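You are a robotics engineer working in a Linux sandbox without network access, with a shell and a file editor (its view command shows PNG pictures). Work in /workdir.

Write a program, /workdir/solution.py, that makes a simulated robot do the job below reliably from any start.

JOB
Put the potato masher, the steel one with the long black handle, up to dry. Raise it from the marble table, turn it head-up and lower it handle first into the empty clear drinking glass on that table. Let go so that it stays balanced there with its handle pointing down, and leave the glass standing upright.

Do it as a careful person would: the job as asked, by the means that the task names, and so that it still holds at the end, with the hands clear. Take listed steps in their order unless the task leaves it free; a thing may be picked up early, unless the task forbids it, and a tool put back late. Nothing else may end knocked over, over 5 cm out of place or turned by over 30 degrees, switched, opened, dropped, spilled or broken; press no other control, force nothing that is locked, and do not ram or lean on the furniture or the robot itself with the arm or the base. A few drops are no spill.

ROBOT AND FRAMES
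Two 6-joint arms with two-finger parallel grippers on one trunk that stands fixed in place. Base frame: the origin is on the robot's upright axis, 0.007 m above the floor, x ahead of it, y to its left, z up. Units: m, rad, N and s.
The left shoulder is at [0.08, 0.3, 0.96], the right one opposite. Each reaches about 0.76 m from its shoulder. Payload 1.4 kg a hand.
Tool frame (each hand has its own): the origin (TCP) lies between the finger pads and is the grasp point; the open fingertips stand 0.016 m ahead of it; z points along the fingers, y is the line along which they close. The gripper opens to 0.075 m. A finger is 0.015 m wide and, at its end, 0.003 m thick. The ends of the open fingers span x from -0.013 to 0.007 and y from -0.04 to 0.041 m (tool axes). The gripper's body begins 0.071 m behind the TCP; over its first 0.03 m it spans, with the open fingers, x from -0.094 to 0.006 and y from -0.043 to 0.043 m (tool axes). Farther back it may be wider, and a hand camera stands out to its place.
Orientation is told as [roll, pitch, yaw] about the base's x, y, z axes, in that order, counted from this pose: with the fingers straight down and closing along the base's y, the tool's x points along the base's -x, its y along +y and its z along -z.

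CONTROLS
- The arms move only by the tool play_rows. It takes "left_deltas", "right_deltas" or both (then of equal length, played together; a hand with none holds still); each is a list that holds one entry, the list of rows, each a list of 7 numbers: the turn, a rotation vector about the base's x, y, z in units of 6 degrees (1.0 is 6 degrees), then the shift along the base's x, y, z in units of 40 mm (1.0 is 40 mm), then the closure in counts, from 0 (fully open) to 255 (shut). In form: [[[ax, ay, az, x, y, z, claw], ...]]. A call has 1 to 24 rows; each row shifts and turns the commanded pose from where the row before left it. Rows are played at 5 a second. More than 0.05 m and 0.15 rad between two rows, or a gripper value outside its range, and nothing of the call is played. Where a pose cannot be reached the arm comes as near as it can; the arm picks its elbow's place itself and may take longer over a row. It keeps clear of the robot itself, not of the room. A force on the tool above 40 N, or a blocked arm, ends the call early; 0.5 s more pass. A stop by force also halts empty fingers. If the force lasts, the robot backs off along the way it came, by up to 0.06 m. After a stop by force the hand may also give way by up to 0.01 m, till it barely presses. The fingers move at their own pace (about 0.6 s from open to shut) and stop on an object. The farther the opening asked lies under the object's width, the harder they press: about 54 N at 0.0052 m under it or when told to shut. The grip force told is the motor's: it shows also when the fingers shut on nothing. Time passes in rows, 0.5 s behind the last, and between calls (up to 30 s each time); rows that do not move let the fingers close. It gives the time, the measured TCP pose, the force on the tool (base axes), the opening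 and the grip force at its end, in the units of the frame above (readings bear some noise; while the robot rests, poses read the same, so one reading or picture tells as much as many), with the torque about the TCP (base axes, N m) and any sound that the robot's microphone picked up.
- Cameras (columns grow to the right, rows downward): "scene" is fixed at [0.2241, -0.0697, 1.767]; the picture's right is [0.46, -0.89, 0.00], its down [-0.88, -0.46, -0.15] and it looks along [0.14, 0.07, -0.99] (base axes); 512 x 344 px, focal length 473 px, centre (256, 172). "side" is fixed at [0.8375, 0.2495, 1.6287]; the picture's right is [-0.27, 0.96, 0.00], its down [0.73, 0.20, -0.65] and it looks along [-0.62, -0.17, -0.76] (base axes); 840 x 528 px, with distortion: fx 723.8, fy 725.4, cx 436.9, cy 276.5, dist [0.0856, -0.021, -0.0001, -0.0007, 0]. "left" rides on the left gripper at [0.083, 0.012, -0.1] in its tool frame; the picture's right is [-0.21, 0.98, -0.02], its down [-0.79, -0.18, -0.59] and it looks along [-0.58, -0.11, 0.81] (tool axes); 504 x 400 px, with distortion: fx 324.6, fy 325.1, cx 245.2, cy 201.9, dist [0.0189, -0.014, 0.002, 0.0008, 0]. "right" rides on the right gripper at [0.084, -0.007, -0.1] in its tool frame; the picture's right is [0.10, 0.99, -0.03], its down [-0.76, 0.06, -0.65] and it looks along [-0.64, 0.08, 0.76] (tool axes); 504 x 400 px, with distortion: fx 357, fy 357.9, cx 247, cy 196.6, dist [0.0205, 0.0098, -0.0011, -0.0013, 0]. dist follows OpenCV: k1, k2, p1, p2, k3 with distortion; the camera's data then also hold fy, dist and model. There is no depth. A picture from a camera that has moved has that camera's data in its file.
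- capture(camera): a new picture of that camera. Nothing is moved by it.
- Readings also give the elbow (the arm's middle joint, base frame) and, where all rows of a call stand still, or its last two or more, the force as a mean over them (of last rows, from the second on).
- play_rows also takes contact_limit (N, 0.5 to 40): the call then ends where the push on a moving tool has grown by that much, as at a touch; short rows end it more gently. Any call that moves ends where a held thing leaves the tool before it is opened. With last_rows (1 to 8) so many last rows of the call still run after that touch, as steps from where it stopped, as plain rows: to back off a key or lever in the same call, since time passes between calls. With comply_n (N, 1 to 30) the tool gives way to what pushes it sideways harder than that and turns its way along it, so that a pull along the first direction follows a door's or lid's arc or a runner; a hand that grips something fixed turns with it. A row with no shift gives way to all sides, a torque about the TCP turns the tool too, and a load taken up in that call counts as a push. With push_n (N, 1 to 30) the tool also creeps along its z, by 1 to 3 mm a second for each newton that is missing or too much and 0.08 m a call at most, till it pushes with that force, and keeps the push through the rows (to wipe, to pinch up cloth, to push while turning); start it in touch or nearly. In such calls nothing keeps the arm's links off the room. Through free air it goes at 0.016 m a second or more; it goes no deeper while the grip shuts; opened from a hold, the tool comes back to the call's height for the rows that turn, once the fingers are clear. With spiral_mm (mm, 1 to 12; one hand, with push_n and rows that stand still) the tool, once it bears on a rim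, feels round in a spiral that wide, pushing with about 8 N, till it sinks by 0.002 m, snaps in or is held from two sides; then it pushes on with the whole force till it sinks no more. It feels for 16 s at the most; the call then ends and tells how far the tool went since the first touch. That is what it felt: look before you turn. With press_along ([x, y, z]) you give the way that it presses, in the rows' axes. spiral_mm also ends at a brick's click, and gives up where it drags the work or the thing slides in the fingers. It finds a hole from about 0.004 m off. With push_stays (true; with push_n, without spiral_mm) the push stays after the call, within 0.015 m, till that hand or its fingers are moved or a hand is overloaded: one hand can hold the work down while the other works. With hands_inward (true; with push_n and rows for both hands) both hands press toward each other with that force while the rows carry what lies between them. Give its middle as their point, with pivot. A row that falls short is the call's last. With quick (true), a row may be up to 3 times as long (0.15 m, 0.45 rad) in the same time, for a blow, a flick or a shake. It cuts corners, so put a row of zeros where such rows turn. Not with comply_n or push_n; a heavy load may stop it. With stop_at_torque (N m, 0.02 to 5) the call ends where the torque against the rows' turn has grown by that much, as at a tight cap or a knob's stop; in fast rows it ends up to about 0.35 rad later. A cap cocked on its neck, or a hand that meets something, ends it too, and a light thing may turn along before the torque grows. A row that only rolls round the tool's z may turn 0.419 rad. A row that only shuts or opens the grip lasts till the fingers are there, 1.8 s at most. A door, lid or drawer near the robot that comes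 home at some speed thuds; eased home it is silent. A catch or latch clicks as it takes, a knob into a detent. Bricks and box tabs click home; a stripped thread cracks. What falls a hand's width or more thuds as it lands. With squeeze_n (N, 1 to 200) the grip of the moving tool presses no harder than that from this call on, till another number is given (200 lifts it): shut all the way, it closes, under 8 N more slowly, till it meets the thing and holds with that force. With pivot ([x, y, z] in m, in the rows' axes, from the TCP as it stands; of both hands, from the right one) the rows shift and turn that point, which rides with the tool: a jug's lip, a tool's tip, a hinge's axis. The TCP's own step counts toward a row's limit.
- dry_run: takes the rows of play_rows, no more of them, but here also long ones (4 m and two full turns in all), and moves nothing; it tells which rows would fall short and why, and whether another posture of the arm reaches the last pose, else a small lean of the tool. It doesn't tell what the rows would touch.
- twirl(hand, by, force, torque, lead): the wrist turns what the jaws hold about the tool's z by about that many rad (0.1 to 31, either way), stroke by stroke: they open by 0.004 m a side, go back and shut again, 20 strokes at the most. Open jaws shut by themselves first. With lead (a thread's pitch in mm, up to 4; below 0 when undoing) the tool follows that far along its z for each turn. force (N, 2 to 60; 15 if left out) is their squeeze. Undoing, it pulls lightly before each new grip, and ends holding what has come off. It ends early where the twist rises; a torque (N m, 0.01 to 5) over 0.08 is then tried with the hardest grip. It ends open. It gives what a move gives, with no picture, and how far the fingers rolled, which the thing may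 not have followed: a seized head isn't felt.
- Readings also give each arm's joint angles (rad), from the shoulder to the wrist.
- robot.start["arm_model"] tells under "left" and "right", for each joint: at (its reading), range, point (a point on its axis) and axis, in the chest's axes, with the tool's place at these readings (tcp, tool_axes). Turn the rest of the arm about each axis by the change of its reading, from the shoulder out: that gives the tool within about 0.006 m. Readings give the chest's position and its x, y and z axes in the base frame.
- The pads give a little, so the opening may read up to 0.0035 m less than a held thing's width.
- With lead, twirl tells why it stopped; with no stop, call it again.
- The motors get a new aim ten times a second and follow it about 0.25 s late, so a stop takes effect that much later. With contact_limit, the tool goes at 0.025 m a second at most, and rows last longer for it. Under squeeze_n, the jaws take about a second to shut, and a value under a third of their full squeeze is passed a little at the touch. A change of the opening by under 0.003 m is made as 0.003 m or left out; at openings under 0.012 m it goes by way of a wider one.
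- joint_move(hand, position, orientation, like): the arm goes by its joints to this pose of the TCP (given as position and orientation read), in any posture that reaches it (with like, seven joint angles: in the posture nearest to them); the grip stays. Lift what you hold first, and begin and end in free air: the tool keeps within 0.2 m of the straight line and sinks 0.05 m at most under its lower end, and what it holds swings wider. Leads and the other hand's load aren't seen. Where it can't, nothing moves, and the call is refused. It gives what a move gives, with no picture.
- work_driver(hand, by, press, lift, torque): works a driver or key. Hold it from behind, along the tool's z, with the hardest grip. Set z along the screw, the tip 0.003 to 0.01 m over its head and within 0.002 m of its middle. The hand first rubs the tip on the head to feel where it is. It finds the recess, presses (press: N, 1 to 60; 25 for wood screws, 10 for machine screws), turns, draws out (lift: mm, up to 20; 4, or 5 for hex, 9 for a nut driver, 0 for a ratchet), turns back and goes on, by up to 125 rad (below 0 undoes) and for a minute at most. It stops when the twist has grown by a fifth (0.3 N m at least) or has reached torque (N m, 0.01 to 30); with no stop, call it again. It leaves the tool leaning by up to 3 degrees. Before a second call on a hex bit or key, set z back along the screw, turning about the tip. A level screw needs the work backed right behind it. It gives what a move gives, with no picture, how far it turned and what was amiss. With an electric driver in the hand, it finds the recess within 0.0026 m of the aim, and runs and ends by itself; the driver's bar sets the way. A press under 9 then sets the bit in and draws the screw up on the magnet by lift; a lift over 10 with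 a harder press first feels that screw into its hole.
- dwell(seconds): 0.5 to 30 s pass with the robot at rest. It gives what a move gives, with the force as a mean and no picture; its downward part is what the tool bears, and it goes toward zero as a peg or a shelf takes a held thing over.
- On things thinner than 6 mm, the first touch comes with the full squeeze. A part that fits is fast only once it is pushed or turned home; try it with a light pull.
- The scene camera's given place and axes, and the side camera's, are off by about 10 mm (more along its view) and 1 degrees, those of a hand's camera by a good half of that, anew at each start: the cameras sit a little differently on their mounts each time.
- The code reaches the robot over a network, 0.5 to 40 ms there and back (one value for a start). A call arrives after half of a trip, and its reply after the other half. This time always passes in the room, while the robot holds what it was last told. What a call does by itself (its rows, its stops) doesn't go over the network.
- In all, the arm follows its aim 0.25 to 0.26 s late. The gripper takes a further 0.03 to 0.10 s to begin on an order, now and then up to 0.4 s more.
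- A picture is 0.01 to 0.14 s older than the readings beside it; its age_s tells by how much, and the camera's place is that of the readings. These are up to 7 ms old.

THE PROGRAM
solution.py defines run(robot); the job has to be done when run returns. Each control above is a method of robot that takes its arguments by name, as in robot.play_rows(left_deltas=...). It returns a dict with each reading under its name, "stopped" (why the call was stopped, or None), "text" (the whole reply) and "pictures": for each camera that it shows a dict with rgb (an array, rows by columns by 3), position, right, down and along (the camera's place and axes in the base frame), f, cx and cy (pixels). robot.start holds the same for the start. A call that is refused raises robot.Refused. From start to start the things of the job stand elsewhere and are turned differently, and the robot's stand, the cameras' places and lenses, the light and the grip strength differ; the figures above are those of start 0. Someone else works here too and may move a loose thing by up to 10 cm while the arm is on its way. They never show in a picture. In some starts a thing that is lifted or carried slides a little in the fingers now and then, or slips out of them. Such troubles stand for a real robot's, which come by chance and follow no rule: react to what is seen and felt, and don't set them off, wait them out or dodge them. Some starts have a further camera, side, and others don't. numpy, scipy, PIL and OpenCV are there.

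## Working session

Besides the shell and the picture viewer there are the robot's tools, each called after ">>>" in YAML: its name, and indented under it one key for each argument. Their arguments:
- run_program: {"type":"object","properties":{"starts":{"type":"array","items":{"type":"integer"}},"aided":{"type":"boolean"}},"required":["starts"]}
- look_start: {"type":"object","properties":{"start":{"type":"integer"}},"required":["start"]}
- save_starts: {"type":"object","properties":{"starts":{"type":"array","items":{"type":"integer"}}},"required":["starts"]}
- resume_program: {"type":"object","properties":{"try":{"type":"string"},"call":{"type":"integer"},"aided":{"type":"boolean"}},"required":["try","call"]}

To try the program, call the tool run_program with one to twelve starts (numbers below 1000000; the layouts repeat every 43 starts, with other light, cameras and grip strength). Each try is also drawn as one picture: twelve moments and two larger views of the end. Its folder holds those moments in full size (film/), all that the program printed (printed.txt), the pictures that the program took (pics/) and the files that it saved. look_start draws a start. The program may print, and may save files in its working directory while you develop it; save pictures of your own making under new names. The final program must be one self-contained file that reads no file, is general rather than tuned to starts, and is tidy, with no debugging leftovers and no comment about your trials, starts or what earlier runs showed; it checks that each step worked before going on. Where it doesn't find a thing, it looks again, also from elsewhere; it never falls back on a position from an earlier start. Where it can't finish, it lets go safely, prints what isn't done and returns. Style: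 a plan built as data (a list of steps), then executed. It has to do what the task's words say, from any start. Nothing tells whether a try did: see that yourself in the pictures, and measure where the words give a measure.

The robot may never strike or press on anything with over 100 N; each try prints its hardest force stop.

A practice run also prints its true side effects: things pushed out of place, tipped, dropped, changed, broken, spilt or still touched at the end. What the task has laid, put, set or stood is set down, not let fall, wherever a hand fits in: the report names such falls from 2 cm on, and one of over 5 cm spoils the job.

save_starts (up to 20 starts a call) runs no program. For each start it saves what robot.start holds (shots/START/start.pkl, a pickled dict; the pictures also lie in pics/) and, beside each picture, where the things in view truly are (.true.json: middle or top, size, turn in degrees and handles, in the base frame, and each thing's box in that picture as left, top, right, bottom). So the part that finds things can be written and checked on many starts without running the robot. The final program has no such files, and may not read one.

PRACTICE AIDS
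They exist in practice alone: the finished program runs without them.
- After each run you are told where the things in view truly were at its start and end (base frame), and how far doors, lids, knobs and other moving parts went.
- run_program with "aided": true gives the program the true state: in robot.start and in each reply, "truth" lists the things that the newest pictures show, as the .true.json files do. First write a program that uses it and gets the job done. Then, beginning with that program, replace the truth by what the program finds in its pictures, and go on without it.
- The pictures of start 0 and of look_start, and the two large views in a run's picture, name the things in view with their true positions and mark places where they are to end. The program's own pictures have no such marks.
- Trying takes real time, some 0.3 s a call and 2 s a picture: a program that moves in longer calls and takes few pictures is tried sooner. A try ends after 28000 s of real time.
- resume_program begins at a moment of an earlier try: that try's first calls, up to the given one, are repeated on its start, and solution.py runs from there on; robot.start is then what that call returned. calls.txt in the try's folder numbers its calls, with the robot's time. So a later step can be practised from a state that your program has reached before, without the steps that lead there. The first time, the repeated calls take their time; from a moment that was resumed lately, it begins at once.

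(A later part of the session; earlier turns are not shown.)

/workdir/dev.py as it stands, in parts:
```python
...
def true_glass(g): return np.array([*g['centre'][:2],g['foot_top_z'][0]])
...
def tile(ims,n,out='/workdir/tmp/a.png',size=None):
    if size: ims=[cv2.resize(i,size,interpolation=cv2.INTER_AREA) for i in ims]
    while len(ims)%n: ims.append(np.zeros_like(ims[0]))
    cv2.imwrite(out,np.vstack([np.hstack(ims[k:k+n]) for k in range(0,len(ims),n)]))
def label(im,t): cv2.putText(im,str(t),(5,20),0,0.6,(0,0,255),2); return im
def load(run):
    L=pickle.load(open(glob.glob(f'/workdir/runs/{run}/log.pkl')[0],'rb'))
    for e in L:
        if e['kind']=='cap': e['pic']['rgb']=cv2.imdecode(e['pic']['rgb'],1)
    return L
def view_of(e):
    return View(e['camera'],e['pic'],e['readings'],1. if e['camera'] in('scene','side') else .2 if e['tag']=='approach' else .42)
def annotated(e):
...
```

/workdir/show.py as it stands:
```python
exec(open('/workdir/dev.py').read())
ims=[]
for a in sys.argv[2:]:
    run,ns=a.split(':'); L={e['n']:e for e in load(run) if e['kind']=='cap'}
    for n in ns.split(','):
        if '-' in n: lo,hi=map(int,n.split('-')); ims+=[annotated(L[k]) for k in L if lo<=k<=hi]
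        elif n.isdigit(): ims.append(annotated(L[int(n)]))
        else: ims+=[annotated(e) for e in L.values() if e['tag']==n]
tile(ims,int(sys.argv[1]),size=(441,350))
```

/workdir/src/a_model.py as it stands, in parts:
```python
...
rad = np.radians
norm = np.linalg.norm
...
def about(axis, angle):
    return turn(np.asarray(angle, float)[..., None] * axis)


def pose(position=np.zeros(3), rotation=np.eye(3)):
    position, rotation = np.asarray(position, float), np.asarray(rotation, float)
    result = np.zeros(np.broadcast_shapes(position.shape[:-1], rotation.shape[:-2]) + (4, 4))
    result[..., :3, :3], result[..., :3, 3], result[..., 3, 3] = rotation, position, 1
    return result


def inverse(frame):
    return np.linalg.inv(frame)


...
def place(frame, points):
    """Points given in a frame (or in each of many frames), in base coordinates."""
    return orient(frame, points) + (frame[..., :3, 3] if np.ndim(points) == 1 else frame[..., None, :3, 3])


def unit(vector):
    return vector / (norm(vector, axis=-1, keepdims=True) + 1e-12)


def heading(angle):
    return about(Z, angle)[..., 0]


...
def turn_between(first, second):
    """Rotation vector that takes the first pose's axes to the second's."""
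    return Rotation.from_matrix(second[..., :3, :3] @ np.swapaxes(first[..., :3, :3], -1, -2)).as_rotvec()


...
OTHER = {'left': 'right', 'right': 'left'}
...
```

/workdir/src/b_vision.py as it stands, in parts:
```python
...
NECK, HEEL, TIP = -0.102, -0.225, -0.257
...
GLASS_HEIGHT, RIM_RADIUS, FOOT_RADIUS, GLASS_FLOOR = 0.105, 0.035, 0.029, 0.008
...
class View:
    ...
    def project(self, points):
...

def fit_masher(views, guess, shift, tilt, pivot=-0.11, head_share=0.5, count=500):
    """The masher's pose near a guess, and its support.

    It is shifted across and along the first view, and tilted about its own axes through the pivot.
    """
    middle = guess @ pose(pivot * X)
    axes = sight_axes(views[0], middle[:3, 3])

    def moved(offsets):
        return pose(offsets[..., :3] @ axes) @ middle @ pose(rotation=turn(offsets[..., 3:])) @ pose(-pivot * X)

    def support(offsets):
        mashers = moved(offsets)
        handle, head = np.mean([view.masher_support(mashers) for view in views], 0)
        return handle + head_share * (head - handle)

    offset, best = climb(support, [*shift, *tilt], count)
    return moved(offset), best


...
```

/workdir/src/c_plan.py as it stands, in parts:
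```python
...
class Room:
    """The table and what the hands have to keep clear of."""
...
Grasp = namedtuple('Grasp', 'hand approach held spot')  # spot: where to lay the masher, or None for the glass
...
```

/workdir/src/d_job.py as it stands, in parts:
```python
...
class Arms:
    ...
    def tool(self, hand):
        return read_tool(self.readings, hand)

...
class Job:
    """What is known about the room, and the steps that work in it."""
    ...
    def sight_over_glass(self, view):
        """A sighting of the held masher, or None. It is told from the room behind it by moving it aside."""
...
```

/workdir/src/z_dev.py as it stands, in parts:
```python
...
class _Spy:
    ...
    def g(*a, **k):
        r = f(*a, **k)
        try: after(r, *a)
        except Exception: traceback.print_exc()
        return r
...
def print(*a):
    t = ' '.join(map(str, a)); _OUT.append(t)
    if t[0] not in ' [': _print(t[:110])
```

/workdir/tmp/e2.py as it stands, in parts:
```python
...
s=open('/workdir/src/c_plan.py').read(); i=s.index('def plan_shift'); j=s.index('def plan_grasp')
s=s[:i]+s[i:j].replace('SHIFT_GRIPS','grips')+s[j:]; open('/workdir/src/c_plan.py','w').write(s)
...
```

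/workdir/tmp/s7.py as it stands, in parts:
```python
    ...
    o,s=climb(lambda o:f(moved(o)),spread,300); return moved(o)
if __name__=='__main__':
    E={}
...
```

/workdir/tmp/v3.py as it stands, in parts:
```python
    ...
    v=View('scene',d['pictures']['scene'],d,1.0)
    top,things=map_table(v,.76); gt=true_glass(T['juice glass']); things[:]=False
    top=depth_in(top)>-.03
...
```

```bash
cd /workdir && for s in 11 12 15 16 19 20 23 24 27 30 31; do echo == $s; grep -E "^   (over|in |hidden|agree|standing|!)|Could|centre" runs/032_start$s/trace.txt; done; sed -n '/centre/,$p' runs/032_start23/trace.txt
```

```text
== 11
[83 t=110] centre
   agree [-15  14   6] discord 0.4 parallax 44
   over tip [-14  12 158] [-1.  0.] ERR [1 0 3] [-2.  0.] tilt 0
   agree [-3  0  3] discord 0.9 parallax 38
   over tip [ -3  -1 153] [-0.  1.] ERR [-1 -1  7] [-3.  1.] tilt 0
   in [ 8  0 -2] tip [10  1 45] [-0.  0.] ERR [5 0 4] [-2.  0.] tilt 0
   in [ 5 -1  1] tip [-2 13  8] [ 11. -15.] ERR [4 1 1] [-1.  1.] tilt 0
   standing scene 0.87 lean 22
== 12
Could not bring a hand over the masher: the masher is not where it was.
[41 t=67] centre
   agree [-6  7 20] discord 1.2 parallax 28
   over tip [-13   5 185] [-3. -2.] ERR [-13  26  16] [-0. -3.] tilt 0
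   agree [ 5 -9 -7] discord 0.8 parallax 32
   over tip [ -3 -10 160] [-1. -1.] ERR [-9 12  9] [1. 0.] tilt 0
   in [-3 -5  3] tip [-3 -5 52] [ 0. -0.] ERR [-10   7  12] [ 0. -0.] tilt 0
   hidden tip [ -1 -16  16] [ 4. 18.] ERR [-8  1  8] [ 1. -1.] tilt 0
   standing scene 0.80 lean 15
== 15
[33 t=49] centre
   agree [ 18 -23  -8] discord 1.4 parallax 47
   over tip [ 14 -22 138] [ 0. -2.] ERR [ 0  0 -1] [2. 0.] tilt 0
   agree [-2 -3  3] discord 1.4 parallax 44
   over tip [ -7  -4 149] [ 1. -1.] ERR [ 1 -2  1] [ 0. -1.] tilt 0
   in [-1  2 -1] tip [-1  2 45] [-0. -0.] ERR [ 0  0 -1] [-0. -2.] tilt 0
   in [1 2 1] tip [19  4  7] [-18.  -6.] ERR [ 3  1 -1] [ 0. -1.] tilt 0
   standing scene 0.85 lean 20
== 16
[83 t=107] centre
   agree [-5 11  0] discord 0.4 parallax 47
   over tip [ -2   5 162] [-2. -1.] ERR [3 0 2] [-1. -0.] tilt 0
   in [-2  2  1] tip [-2  1 47] [-0. -0.] ERR [5 1 3] [-2. -0.] tilt 0
   in [-5  0 -2] tip [14 -8 13] [-19.   4.] ERR [-2 -2  5] [-0. -1.] tilt 0
   standing scene 0.60 lean 24
== 19
Could not bring a hand over the masher: the masher is not where it was.
[41 t=68] centre
   agree [ -6 -20   7] discord 0.8 parallax 43
   over tip [ -2 -19 152] [ 0. -0.] ERR [ 4 -1  3] [-1.  1.] tilt 0
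   agree [1 2 6] discord 1.2 parallax 48
   over tip [ -7   2 155] [ 0. -0.] ERR [ 1 -1  8] [-0.  0.] tilt 0
   in [-1 -3 -1] tip [ 0 -4 49] [-0.  0.] ERR [ 1 -3  6] [-0.  0.] tilt 0
   in [ 4 -2  0] tip [ -9 -15  13] [16.  9.] ERR [ 0 -5  5] [-0. -1.] tilt 0
   standing scene 0.88 lean 19
== 20
[79 t=107] centre
   agree [-14  -7  11] discord 1.9 parallax 47
   over tip [-17  -2 178] [-2.  0.] ERR [-6 -4  9] [ 2. -0.] tilt 0
   agree [10  3 -9] discord 0.8 parallax 49
   over tip [  4   1 142] [0. 1.] ERR [ 5 -1  2] [1. 0.] tilt 0
   in [-4  1  0] tip [-5  0 51] [0. 0.] ERR [ 0 -3  0] [2. 2.] tilt 0
   in [ 0 -1 -1] tip [ -7 -14   8] [14. 12.] ERR [ 0 -3  0] [2. 1.] tilt 0
   standing scene 0.82 lean 12
== 23
[31 t=47] centre
   agree [  5 -10  22] discord 0.8 parallax 45
   over tip [  4  -8 191] [-1. -1.] ERR [-10  -9  34] [1. 3.] tilt 0
   agree [ 9  4 -4] discord 1.7 parallax 42
   over tip [  4   6 161] [-2.  0.] ERR [-3 -3 30] [2. 1.] tilt 0
   in [-3 -5 -3] tip [-3 -4 51] [-0. -0.] ERR [-6 -7 26] [ 2. -0.] tilt 0
   in [3 1 1] tip [-11  -2  35] [18.  0.] ERR [ 2 -5 27] [1. 0.] tilt 0
Could not set it on the floor of the glass: the handle is not on the floor of the glass.
[88 t=111] centre
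   agree [ 7  1 -7] discord 1.9 parallax 46
   over tip [  6   6 150] [-2. -0.] ERR [ 1 -3 20] [-0.  1.] tilt 0
   in [2 4 1] tip [ 2  2 48] [-0.  0.] ERR [-2 -1 20] [2. 0.] tilt 0
   in [-3 -3 -2] tip [-15  -8  24] [18.  1.] ERR [ 0  0 16] [ 1. -1.] tilt 0
   standing scene 0.86 lean 3
== 24
Could not bring a hand over the masher: the masher is not where it was.
[86 t=110] centre
   agree [10 -3 62] discord 8.9 parallax 36
   agree [10 -3 54] discord 7.5 parallax 19
   agree [24 11 80] discord 3.7 parallax 17
   agree [12 18 -4] discord 0.8 parallax 22
   over tip [ 13  18 149] [ 2. -1.] ERR [ 2 -2 12] [0. 3.] tilt 0
   agree [  0 -10  74] discord 10.7 parallax 33
   agree [ -2 -14  59] discord 7.3 parallax 17
   agree [17  6 87] discord 4.5 parallax 16
   agree [-10 -19 109] discord 8.7 parallax 20
   agree [0 1 6] discord 0.8 parallax 19
   over tip [  3  -2 160] [-0.  0.] ERR [ 1 -1 18] [1. 3.] tilt 0
   in [-2 -3 -2] tip [-3 -3 45] [0. 0.] ERR [-1 -4 16] [2. 4.] tilt 0
   in [3 0 1] tip [18  8 21] [-12. -14.] ERR [ 6 -4 12] [2. 4.] tilt 1
   standing scene 0.82 lean 13
== 27
[31 t=51] centre
   agree [ -4 -12   1] discord 0.5 parallax 47
   over tip [  0 -14 154] [-1.  2.] ERR [-1  1  0] [0. 0.] tilt 0
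   in [-2  0 -1] tip [-1  0 53] [-0.  0.] ERR [ 1  0 -2] [-0.  2.] tilt 0
   in [0 1 1] tip [-10 -11   8] [15. 10.] ERR [ 0 -1  0] [-0.  1.] tilt 0
   standing scene 0.85 lean 17
== 30
[31 t=49] centre
   agree [-21 -22  33] discord 2.0 parallax 45
   over tip [-20 -20 202] [-1.  1.] ERR [-1 -5 34] [ 1. -0.] tilt 0
   agree [ 0  3 -8] discord 1.8 parallax 53
   over tip [  0   2 146] [ 0. -0.] ERR [-1  0 26] [ 2. -0.] tilt 0
   in [-1 -2 -1] tip [ 0 -2 51] [-0.  0.] ERR [ 0 -6 25] [-0.  0.] tilt 0
   in [ -1 -10  -7] tip [-11 -21  25] [16.  8.] ERR [  1 -14  16] [-1. -0.] tilt 0
   standing scene 0.84 lean 12
== 31
[31 t=48] centre
   agree [  5   8 -13] discord 1.4 parallax 37
   over tip [  5   7 141] [-4.  3.] ERR [-3 -2 -5] [ 0. -1.] tilt 0
   in [1 3 3] tip [-1  4 56] [-3.  2.] ERR [ 1  3 -2] [-1. -2.] tilt 0
   in [-1  2  1] tip [ -2 -17  10] [ 6. 18.] ERR [ 0 -1  3] [-1.  1.] tilt 0
   standing scene 0.86 lean 21
[31 t=47] centre
   glass [([512, -132, 743], 0.79), ([485, -133, 786], 0.72)]
   fit 0.81 [0.97 0.66] moved [ -8 -12 -31]
   fit 0.93 [0.97 0.83] moved [-2  0  0]
   fit 0.79 [0.87 0.48] moved [ 3  0 -1]
   glass [([472, -145, 773], 0.84), ([485, -127, 764], 0.81)]
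   fit 0.75 [0.94 0.45] moved [ -3  -9 -30]
   fit 0.85 [0.94 0.48] moved [ 0  1 -1]
   fit 0.71 [0.79 0.41] moved [ 1  1 -2]
   agree [  5 -10  22] discord 0.8 parallax 45
   over tip [  4  -8 191] [-1. -1.] ERR [-10  -9  34] [1. 3.] tilt 0
   glass [([505, -138, 729], 0.81), ([506, -138, 729], 0.81)]
   fit 0.84 [1.   0.64] moved [ -9 -19 -31]
   fit 0.93 [1.  0.7] moved [-1  1  1]
   fit 0.79 [0.91 0.32] moved [ 1 -1 -2]
   glass [([458, -152, 786], 0.81), ([476, -125, 708], 0.79)]
   fit 0.80 [0.99 0.42] moved [-12 -41 -52]
   fit 0.88 [0.99 0.43] moved [ 0  1 -2]
   fit 0.80 [0.92 0.34] moved [0 0 0]
   agree [ 9  4 -4] discord 1.7 parallax 42
   over tip [  4   6 161] [-2.  0.] ERR [-3 -3 30] [2. 1.] tilt 0
[63 t=90] enter
   glass [([432, -194, 753], 0.77), ([433, -193, 751], 0.66)]
   fit 0.87 [1.  0.6] moved [-5 -1 -4]
   fit 0.92 [1.  0.6] moved [ 1  0 -1]
   fit 0.85 [0.98 0.4 ] moved [ 1 -1 -1]
   in [-3 -5 -3] tip [-3 -4 51] [-0. -0.] ERR [-6 -7 26] [ 2. -0.] tilt 0
[75 t=99] seat
   touch 26
   glass [([434, -193, 743], 0.74), ([433, -195, 754], 0.64)]
   fit 0.85 [0.98 0.62] moved [  1  10 -15]
   fit 0.91 [0.99 0.62] moved [ 1  1 -2]
   fit 0.80 [0.94 0.34] moved [ 1 -2  2]
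   in [3 1 1] tip [-11  -2  35] [18.  0.] ERR [ 2 -5 27] [1. 0.] tilt 0
Could not set it on the floor of the glass: the handle is not on the floor of the glass.
[88 t=111] centre
   glass [([461, -142, 763], 0.83), ([457, -148, 776], 0.8)]
   fit 0.81 [0.99 0.49] moved [  0 -17 -30]
   fit 0.89 [0.99 0.5 ] moved [ 2  1 -1]
   fit 0.83 [0.95 0.37] moved [0 1 0]
   glass [([507, -124, 739], 0.79), ([509, -124, 738], 0.76)]
   fit 0.79 [0.99 0.52] moved [ -1 -21 -54]
   fit 0.90 [0.99 0.58] moved [-4  2  2]
   fit 0.80 [0.93 0.29] moved [ 1 -1 -1]
   agree [ 7  1 -7] discord 1.9 parallax 46
   over tip [  6   6 150] [-2. -0.] ERR [ 1 -3 20] [-0.  1.] tilt 0
[110 t=141] enter
   glass [([455, -143, 704], 0.74), ([450, -142, 709], 0.63)]
   fit 0.86 [0.98 0.64] moved [ 1  2 11]
   fit 0.91 [0.98 0.64] moved [0 0 0]
   fit 0.83 [0.95 0.35] moved [0 0 0]
   in [2 4 1] tip [ 2  2 48] [-0.  0.] ERR [-2 -1 20] [2. 0.] tilt 0
[123 t=151] seat
   touch 19
   glass [([457, -143, 702], 0.71), ([448, -143, 737], 0.62)]
   fit 0.87 [0.99 0.71] moved [ 2 -5 -1]
   fit 0.94 [0.99 0.72] moved [ 1  0 -1]
   fit 0.84 [0.95 0.48] moved [-3  0  5]
   in [-3 -3 -2] tip [-15  -8  24] [18.  1.] ERR [ 0  0 16] [ 1. -1.] tilt 0
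[137 t=164] release
[148 t=182] clear_view
[150 t=188] verify
   glass [([472, -145, 776], 0.82), ([474, -146, 778], 0.72)]
   fit 0.86 [0.93 0.71] moved [ 1 -3 -1]
   standing scene 0.86 lean 3
[151 t=188] clear_view
Done: the masher stands handle down in the glass.
```

```bash
cd /workdir && python show.py 4 032_start23:centre,enter,seat
```

```text
(no output)
```

View /workdir/tmp/a.png

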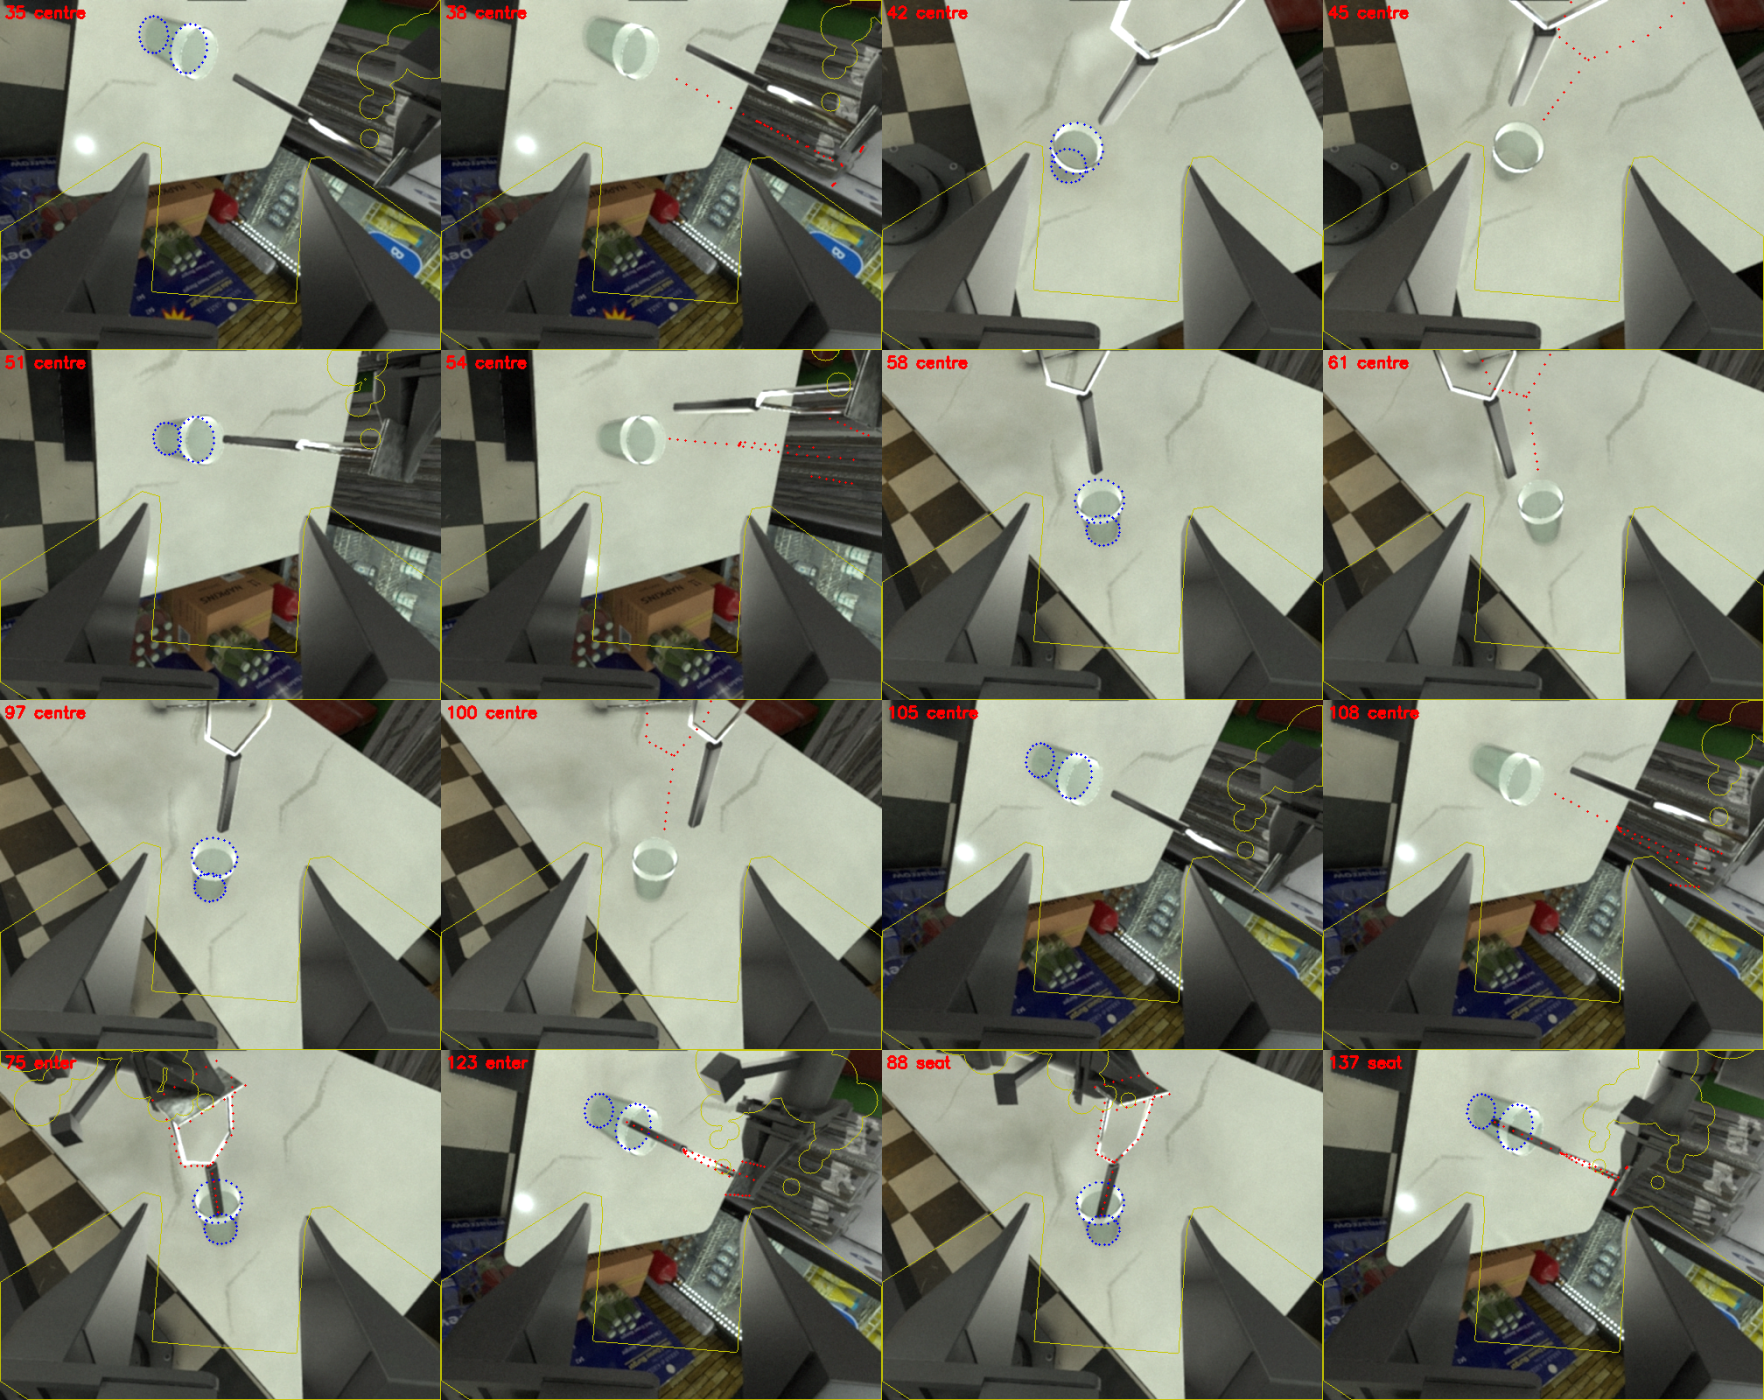

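```bash
cd /workdir && cat tmp/s6.py; ls runs | tr '\n' ' '; ls tmp/*.py | tr '\n' ' '; python show.py 4 032_start12:centre,enter,seat; cp tmp/a.png tmp/b.png; python show.py 5 032_start24:centre
```

```text
exec(open('/workdir/dev.py').read())
ims=[]
for arg in sys.argv[1:]:
    run,ns=arg.split(':')
    L=[e for e in load(run) if e['kind']=='cap']
    for n in map(int,ns.split(',')):
        i=[e['n'] for e in L].index(n); a,b=L[i],L[i+1]
        if a.get('masher'): b=a
        v=view_of(a); g=a['glass'][0][0][0][0]; v.frame=a['glass'][0][2]
        print(n,a['truth'].get('potato masher'), 'tilt',np.degrees(Rotation.from_matrix(g[:3,:3]).as_rotvec()).round(1)) if len(ims)==0 else print(n,np.degrees(Rotation.from_matrix(g[:3,:3]).as_rotvec()).round(1))
        c=v.project(place(g,0.13*Z)); K=3; S=110
        A=np.array([[K,0,K*(S-c[0])],[0,K,K*(S-c[1])]],float)
        im=cv2.warpAffine(a['pic']['rgb'][...,::-1],A,(2*S*K,2*S*K),flags=cv2.INTER_CUBIC)
        o=heading(np.linspace(0,6.28,24))
        for u in v.project(place(g,np.vstack([o*FOOT_RADIUS,o*RIM_RADIUS+Z*GLASS_HEIGHT,np.linspace(0,.25,26)[:,None]*Z]))): cv2.circle(im,tuple(int(round(x)) for x in A@[*u,1]),1,(255,0,0),-1)
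        m=b['masher'][-1]; v.frame=m[4]
        for u in v.project(place(m[0],np.vstack([HEAD_LINES[:,:3],np.linspace(HEEL,NECK,8)[:,None]*X]))): cv2.circle(im,tuple(int(round(x)) for x in A@[*u,1]),2,(0,0,255),-1)
        ims.append(label(im,n))
tile(ims,3,size=(560,560))
003_start0 004_start0 004_start15 004_start23 004_start5 005_start0 005_start15 005_start23 005_start5 006_start0 006_start15 006_start23 006_start5 007_start5 008_start0 008_start16 009_start0 009_start16 009_start17 010_start17 010_start18 010_start21 010_start22 010_start28 010_start32 011_start17 012_start17 013_start17 014_start17 015_start17 016_start17 017_start17 018_start17 019_start17 020_start17 021_start17 022_start17 023_start0 023_start17 023_start18 023_start21 023_start22 023_start28 024_start13 024_start14 024_start18 024_start2 024_start25 024_start26 024_start29 024_start32 025_start26 026_start26 027_start26 028_start26 029_start26 030_start26 031_start1 031_start10 031_start11 031_start3 031_start4 031_start5 031_start6 031_start7 031_start8 031_start9 032_start11 032_start12 032_start15 032_start16 032_start19 032_start20 032_start23 032_start24 032_start27 032_start30 032_start31 tmp/e1.py tmp/e2.py tmp/e3.py tmp/e4.py tmp/s2.py tmp/s3.py tmp/s4.py tmp/s5.py tmp/s6.py tmp/s7.py tmp/s8.py tmp/t1.py tmp/t2.py tmp/t3.py tmp/t4.py tmp/t5.py tmp/t6.py tmp/t7.py tmp/v1.py tmp/v2.py tmp/v3.py 
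```

View /workdir/tmp/b.png

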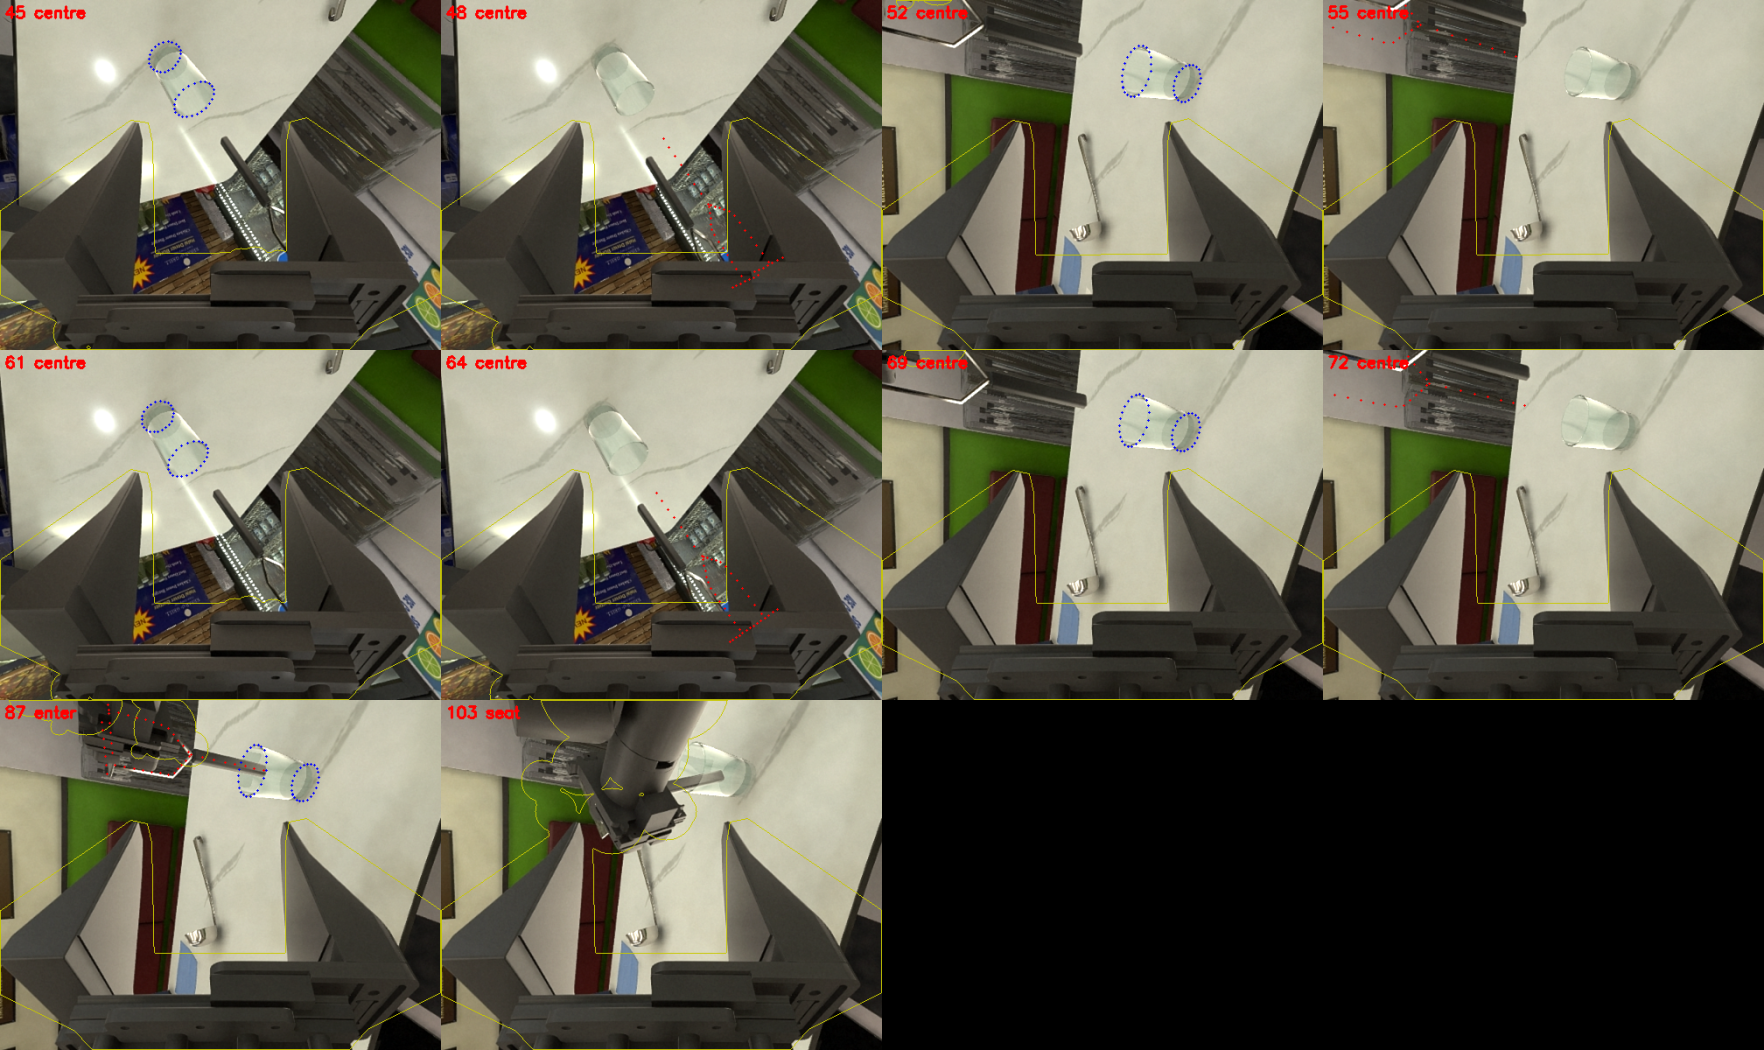

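View /workdir/tmp/a.png

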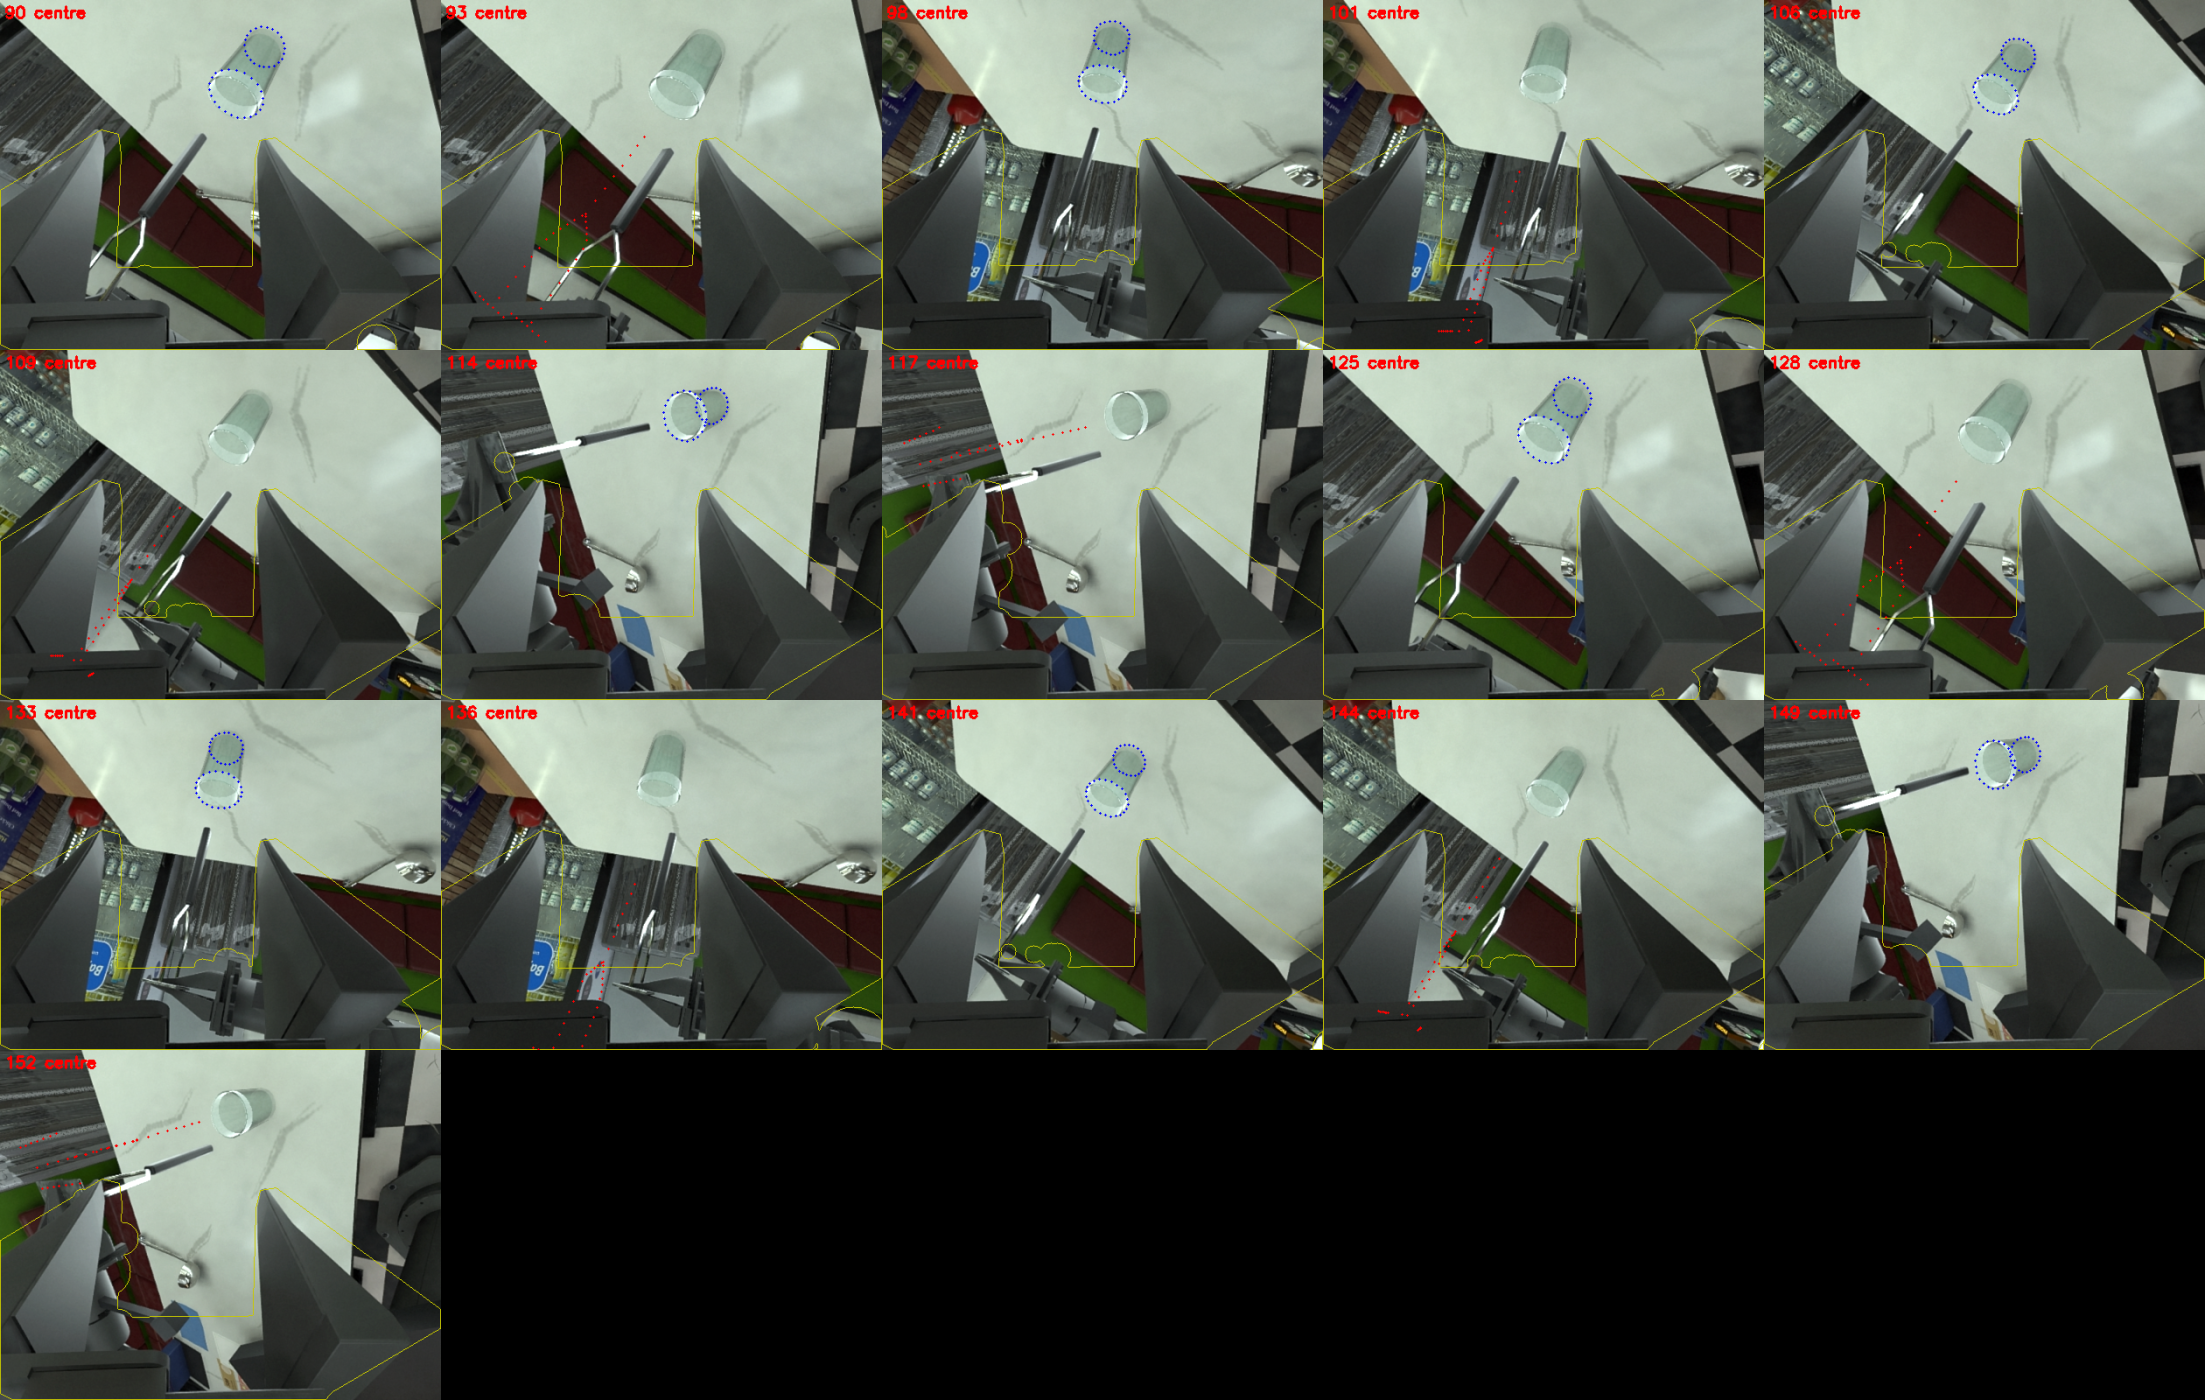

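```bash
cd /workdir && cat > tmp/mk.py <<'EOF'
exec(open('/workdir/dev.py').read())
S=[]
for p in sorted(glob.glob('/workdir/runs/*/log.pkl')):
    run=p.split('/')[-2]
    if int(run[:3])<23: continue
    L=[e for e in load(run) if e['kind']=='cap']
    for a,b in zip(L,L[1:]):
        if a['tag']=='centre' and a.get('glass') and b.get('masher') and b['tag']=='centre' and 'potato masher' in a['truth'] and 'juice glass' in a['truth']:
            S.append((run,a,b))
print(len(S)); pickle.dump(S,open('/workdir/tmp/sights.pkl','wb'))
EOF
python tmp/mk.py
cat > tmp/h.py <<'EOF'
exec(open('/workdir/dev.py').read())
cv2.setNumThreads(1)
S=pickle.load(open('/workdir/tmp/sights.pkl','rb'))
def _tm(m):
    M = pose(m['centre'], about(Z, rad(m['yaw'])) @ about(Y, -rad(m['tilt'])))
    a = unit(np.array(m['centre']) - m['handles'][0])
    if abs(a[2]) > 0.3: M[:3, 0] = a
    return M @ pose(.128 * X)
class FakeArms(Arms):
    def __init__(s,a,b): s.a,s.b=a,b; s.readings=a['readings']
    def line(s,*a): s.readings=s.b['readings']
    def settle(s,*a): s.readings=s.a['readings']
def replay(k):
    run,a,b=S[k]
    job=Job.__new__(Job); job.arms=FakeArms(a,b); hand=OTHER[a['camera']]; job.grasp=Grasp(hand,None,None,None); job.holding=False
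    bel=b['masher'][0][2]; job.held=inverse(bel)@job.arms.tool(hand)
    job.room=Room.__new__(Room); job.room.glass=a['glass'][0][1]; job.room.level=job.room.glass[2]
    job.look=lambda *x: view_of(b)
    v=view_of(a); F0=v.frame.copy()
    fits=[]; g=globals(); old=g['fit_masher']
    def fm(*x,**kw): r=old(*x,**kw); fits.append(r); return r
    g['fit_masher']=fm
    try: s=job.sight_over_glass(v)
    finally: g['fit_masher']=old
    T=a['truth']; Mt=_tm(T['potato masher']); gt=true_glass(T['juice glass'])
    r=dict(k=k,run=run,n=a['n'],frame=v.frame,F0=F0,foot=job.seen_foot,M=fits[-1][0] if fits else None,fit=[f[1] for f in fits],s=None if s is None else tuple(s),gt=gt,Mt=Mt)
    if s is not None:
        err=place(bel,HEEL*X)+s.heel_error-job.room.glass-(place(Mt,HEEL*X)-gt)
        ac=unit(np.cross(s.sight,Z)); up=np.cross(ac,s.sight); rot=turn_between(F0,v.frame)
        r.update(ac=err@ac*1e3,up=err@up*1e3,ax=np.degrees((bel[:3,0]+s.axis_error-Mt[:3,0])@ac),slope=np.degrees(np.arcsin(-s.sight[2])),roll=np.degrees(rot@s.sight),pitch=np.degrees(rot@ac),
                 dd=1e3*(norm(job.seen_foot-v.eye)-norm(gt-v.eye)),dist=norm(gt-v.eye))
    return r
def zoom(r,K=3,Sz=75,h=.075):
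    run,a,b=S[r['k']]; v=view_of(a); v.frame=r['frame']; g=r['foot']
    c=v.project(g+h*Z); d=unit(v.project(g+.2*Z)-v.project(g)); R=np.array([[-d[1],d[0]],[-d[0],-d[1]]]); K=K*norm(g-v.eye)/.45
    A=np.hstack([K*R,(225-K*R@c)[:,None]])
    im=cv2.warpAffine(a['pic']['rgb'][...,::-1],A,(450,450),flags=cv2.INTER_CUBIC)[:,:]
    o=heading(np.linspace(0,6.28,17))
    for u in v.project(g+np.vstack([o*FOOT_RADIUS,o*RIM_RADIUS+Z*GLASS_HEIGHT,np.linspace(0,.25,11)[:,None]*Z])): cv2.circle(im,tuple(int(round(x)) for x in A@[*u,1]),1,(255,0,0),-1)
    if r['M'] is not None:
      for u in v.project(place(r['M'],np.linspace(HEEL,NECK,8)[:,None]*X)): cv2.circle(im,tuple(int(round(x)) for x in A@[*u,1]),2,(0,0,255),-1)
    return label(np.ascontiguousarray(im[:,95:355]),'%d ac%.0f up%.0f'%(r['k'],r.get('ac',99),r.get('up',99)))
def run_all(ks=None,quiet=False):
    from multiprocessing import Pool
    with Pool(2) as p: R=p.map(replay,ks or range(len(S)))
    G=[r for r in R if r['s']]
    for r in R:
        if not r['s']: print(r['k'],r['run'],r['n'],'NONE')
        elif not quiet and (abs(r['ac'])>4 or abs(r['up'])>14): print(r['k'],r['run'],r['n'],' '.join('%s %.1f'%(k,r[k]) for k in('ac','up','ax','slope','roll','pitch','dd')),np.round(r['fit'],2))
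    for k in('ac','up','ax','roll','pitch','dd'):
        x=np.array([r[k] for r in G]); print(k,'mean %.1f sd %.1f p50 %.1f p90 %.1f max %.1f'%(x.mean(),x.std(),*np.percentile(abs(x),[50,90,100])))
    return R
if __name__=='__main__':
    R=run_all(); pickle.dump(R,open('/workdir/tmp/R.pkl','wb'))
EOF
time OMP_NUM_THREADS=1 OPENBLAS_NUM_THREADS=1 python tmp/h.py
```

```text
137
6 023_start17 64 ac -1.5 up 21.7 ax 0.8 slope 43.1 roll 0.7 pitch -10.2 dd 82.6 [0.6  0.79 0.72]
17 023_start18 175 ac 4.5 up 3.5 ax -2.4 slope 46.7 roll -1.0 pitch -3.7 dd -5.1 [0.71 0.78 0.7 ]
18 023_start18 184 ac 4.4 up 7.6 ax -3.6 slope 46.9 roll 0.7 pitch -5.6 dd -12.2 [0.67 0.73 0.66]
20 023_start18 202 ac 4.9 up 9.4 ax -7.2 slope 44.7 roll 2.9 pitch -2.0 dd -18.0 [0.68 0.74 0.64]
22 023_start18 219 ac 4.2 up 5.9 ax -2.2 slope 38.5 roll -3.2 pitch -4.8 dd -8.9 [0.59 0.77 0.63]
36 024_start13 99 ac 5.7 up 3.5 ax -0.9 slope 46.5 roll 0.2 pitch -2.5 dd 29.9 [0.73 0.82 0.72]
49 024_start29 134 ac 6.0 up 6.4 ax -0.6 slope 37.0 roll 2.6 pitch -3.2 dd 4.6 [0.67 0.82 0.71]
61 031_start11 134 ac 4.3 up -4.0 ax 0.8 slope 34.4 roll -1.1 pitch -0.5 dd 7.8 [0.76 0.85 0.74]
62 031_start11 142 ac 5.2 up 1.6 ax 0.6 slope 39.5 roll -0.7 pitch -5.3 dd 9.0 [0.71 0.74 0.67]
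66 031_start3 90 ac 6.1 up 0.6 ax -1.7 slope 36.4 roll -0.5 pitch -2.3 dd 0.9 [0.8  0.87 0.73]
69 031_start3 113 ac 4.2 up -1.0 ax -3.3 slope 34.5 roll -0.3 pitch -2.1 dd 2.6 [0.73 0.76 0.65]
72 031_start4 57 ac -1.9 up 16.7 ax 0.6 slope 47.9 roll -0.0 pitch -2.9 dd 16.8 [0.75 0.77 0.66]
75 031_start5 54 ac -4.5 up 2.7 ax 3.3 slope 43.9 roll 0.3 pitch -1.1 dd 5.4 [0.7  0.8  0.71]
77 031_start6 97 ac 5.2 up -4.6 ax 2.2 slope 36.2 roll 2.9 pitch -0.0 dd 24.7 [0.81 0.9  0.78]
78 031_start6 105 ac 7.1 up -4.1 ax -1.1 slope 34.6 roll 0.8 pitch 3.6 dd 21.5 [0.74 0.83 0.73]
79 031_start7 39 ac -7.0 up 0.6 ax -0.9 slope 34.5 roll -0.8 pitch 1.0 dd 2.7 [0.81 0.87 0.77]
86 031_start8 90 ac 4.7 up 2.3 ax -4.1 slope 47.9 roll -1.6 pitch 1.2 dd 27.3 [0.77 0.84 0.73]
95 032_start11 105 ac 6.8 up 7.9 ax -0.7 slope 46.7 roll 0.1 pitch -3.8 dd 5.2 [0.73 0.84 0.74]
96 032_start11 113 ac 4.5 up 3.1 ax 2.6 slope 36.6 roll -0.6 pitch -0.6 dd 3.0 [0.68 0.8  0.67]
97 032_start12 45 ac 5.9 up -4.0 ax 2.2 slope 35.6 roll 5.4 pitch 1.8 dd 16.7 [0.78 0.82 0.76]
98 032_start12 52 ac -7.5 up 6.7 ax 3.2 slope 33.8 roll 4.9 pitch 3.0 dd 2.6 [0.62 0.79 0.61]
100 032_start12 69 ac -4.9 up -0.9 ax 0.6 slope 32.8 roll 4.9 pitch 3.2 dd -0.2 [0.69 0.79 0.61]
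104 032_start15 60 ac 5.9 up -4.3 ax 0.9 slope 34.0 roll 1.5 pitch -0.2 dd -6.9 [0.79 0.86 0.78]
106 032_start16 95 ac 4.4 up 2.2 ax -1.7 slope 39.4 roll -2.4 pitch 0.2 dd 15.9 [0.79 0.86 0.74]
114 032_start20 107 ac 6.0 up 2.3 ax 1.5 slope 35.4 roll 4.7 pitch -1.5 dd 10.8 [0.76 0.85 0.76]
115 032_start23 35 ac 3.8 up 14.4 ax 0.3 slope 50.9 roll -0.9 pitch -5.4 dd 45.3 [0.81 0.93 0.79]
117 032_start23 51 ac 0.1 up 14.1 ax 1.1 slope 57.6 roll -0.2 pitch -4.6 dd 52.5 [0.84 0.93 0.79]
120 032_start23 105 ac 4.0 up 15.6 ax 0.1 slope 49.7 roll -1.6 pitch -6.0 dd 43.4 [0.79 0.9  0.8 ]
122 032_start24 98 ac 16.7 up 75.2 ax -0.0 slope 49.1 roll -1.7 pitch -11.8 dd 2.6 [0.59 0.67 0.52]
123 032_start24 106 ac 13.5 up 60.1 ax -4.9 slope 48.1 roll -2.2 pitch -11.6 dd 6.6 [0.7  0.77 0.62]
126 032_start24 133 ac 7.6 up 95.9 ax 6.5 slope 48.4 roll -1.6 pitch -12.4 dd 4.5 [0.56 0.7  0.59]
127 032_start24 141 ac 9.0 up 65.0 ax -3.4 slope 47.6 roll -2.0 pitch -12.2 dd 5.8 [0.73 0.82 0.66]
131 032_start30 36 ac 4.7 up 26.6 ax -0.4 slope 50.0 roll 1.7 pitch -14.2 dd 12.7 [0.59 0.84 0.73]
133 032_start30 52 ac -1.3 up 16.7 ax 2.3 slope 57.9 roll 0.9 pitch -1.9 dd 72.9 [0.87 0.93 0.75]
ac mean 1.0 sd 3.3 p50 1.5 p90 5.4 max 16.7
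up mean 4.3 sd 13.6 p50 3.5 p90 12.0 max 95.9
ax mean 0.1 sd 1.8 p50 1.0 p90 2.8 max 7.2
roll mean -0.2 sd 1.9 p50 1.1 p90 3.3 max 5.9
pitch mean -2.1 sd 3.8 p50 2.5 p90 6.5 max 14.2
dd mean 6.3 sd 15.7 p50 8.2 p90 23.6 max 82.6
real	1m0.030s
user	1m48.681s
sys	0m4.334s
```

```bash
cd /workdir && cat > tmp/z.py <<'EOF'
__name__='x'; exec(open('/workdir/tmp/h.py').read())
R={r['k']:r for r in pickle.load(open('/workdir/tmp/R.pkl','rb'))}
tile([zoom(R[int(k)]) for k in sys.argv[1:]],7)
EOF
python tmp/z.py 6 36 49 62 66 78 79 95 97 98 104 114 115 117 120 122 123 131 133 72 77
```

```text
(no output)
```

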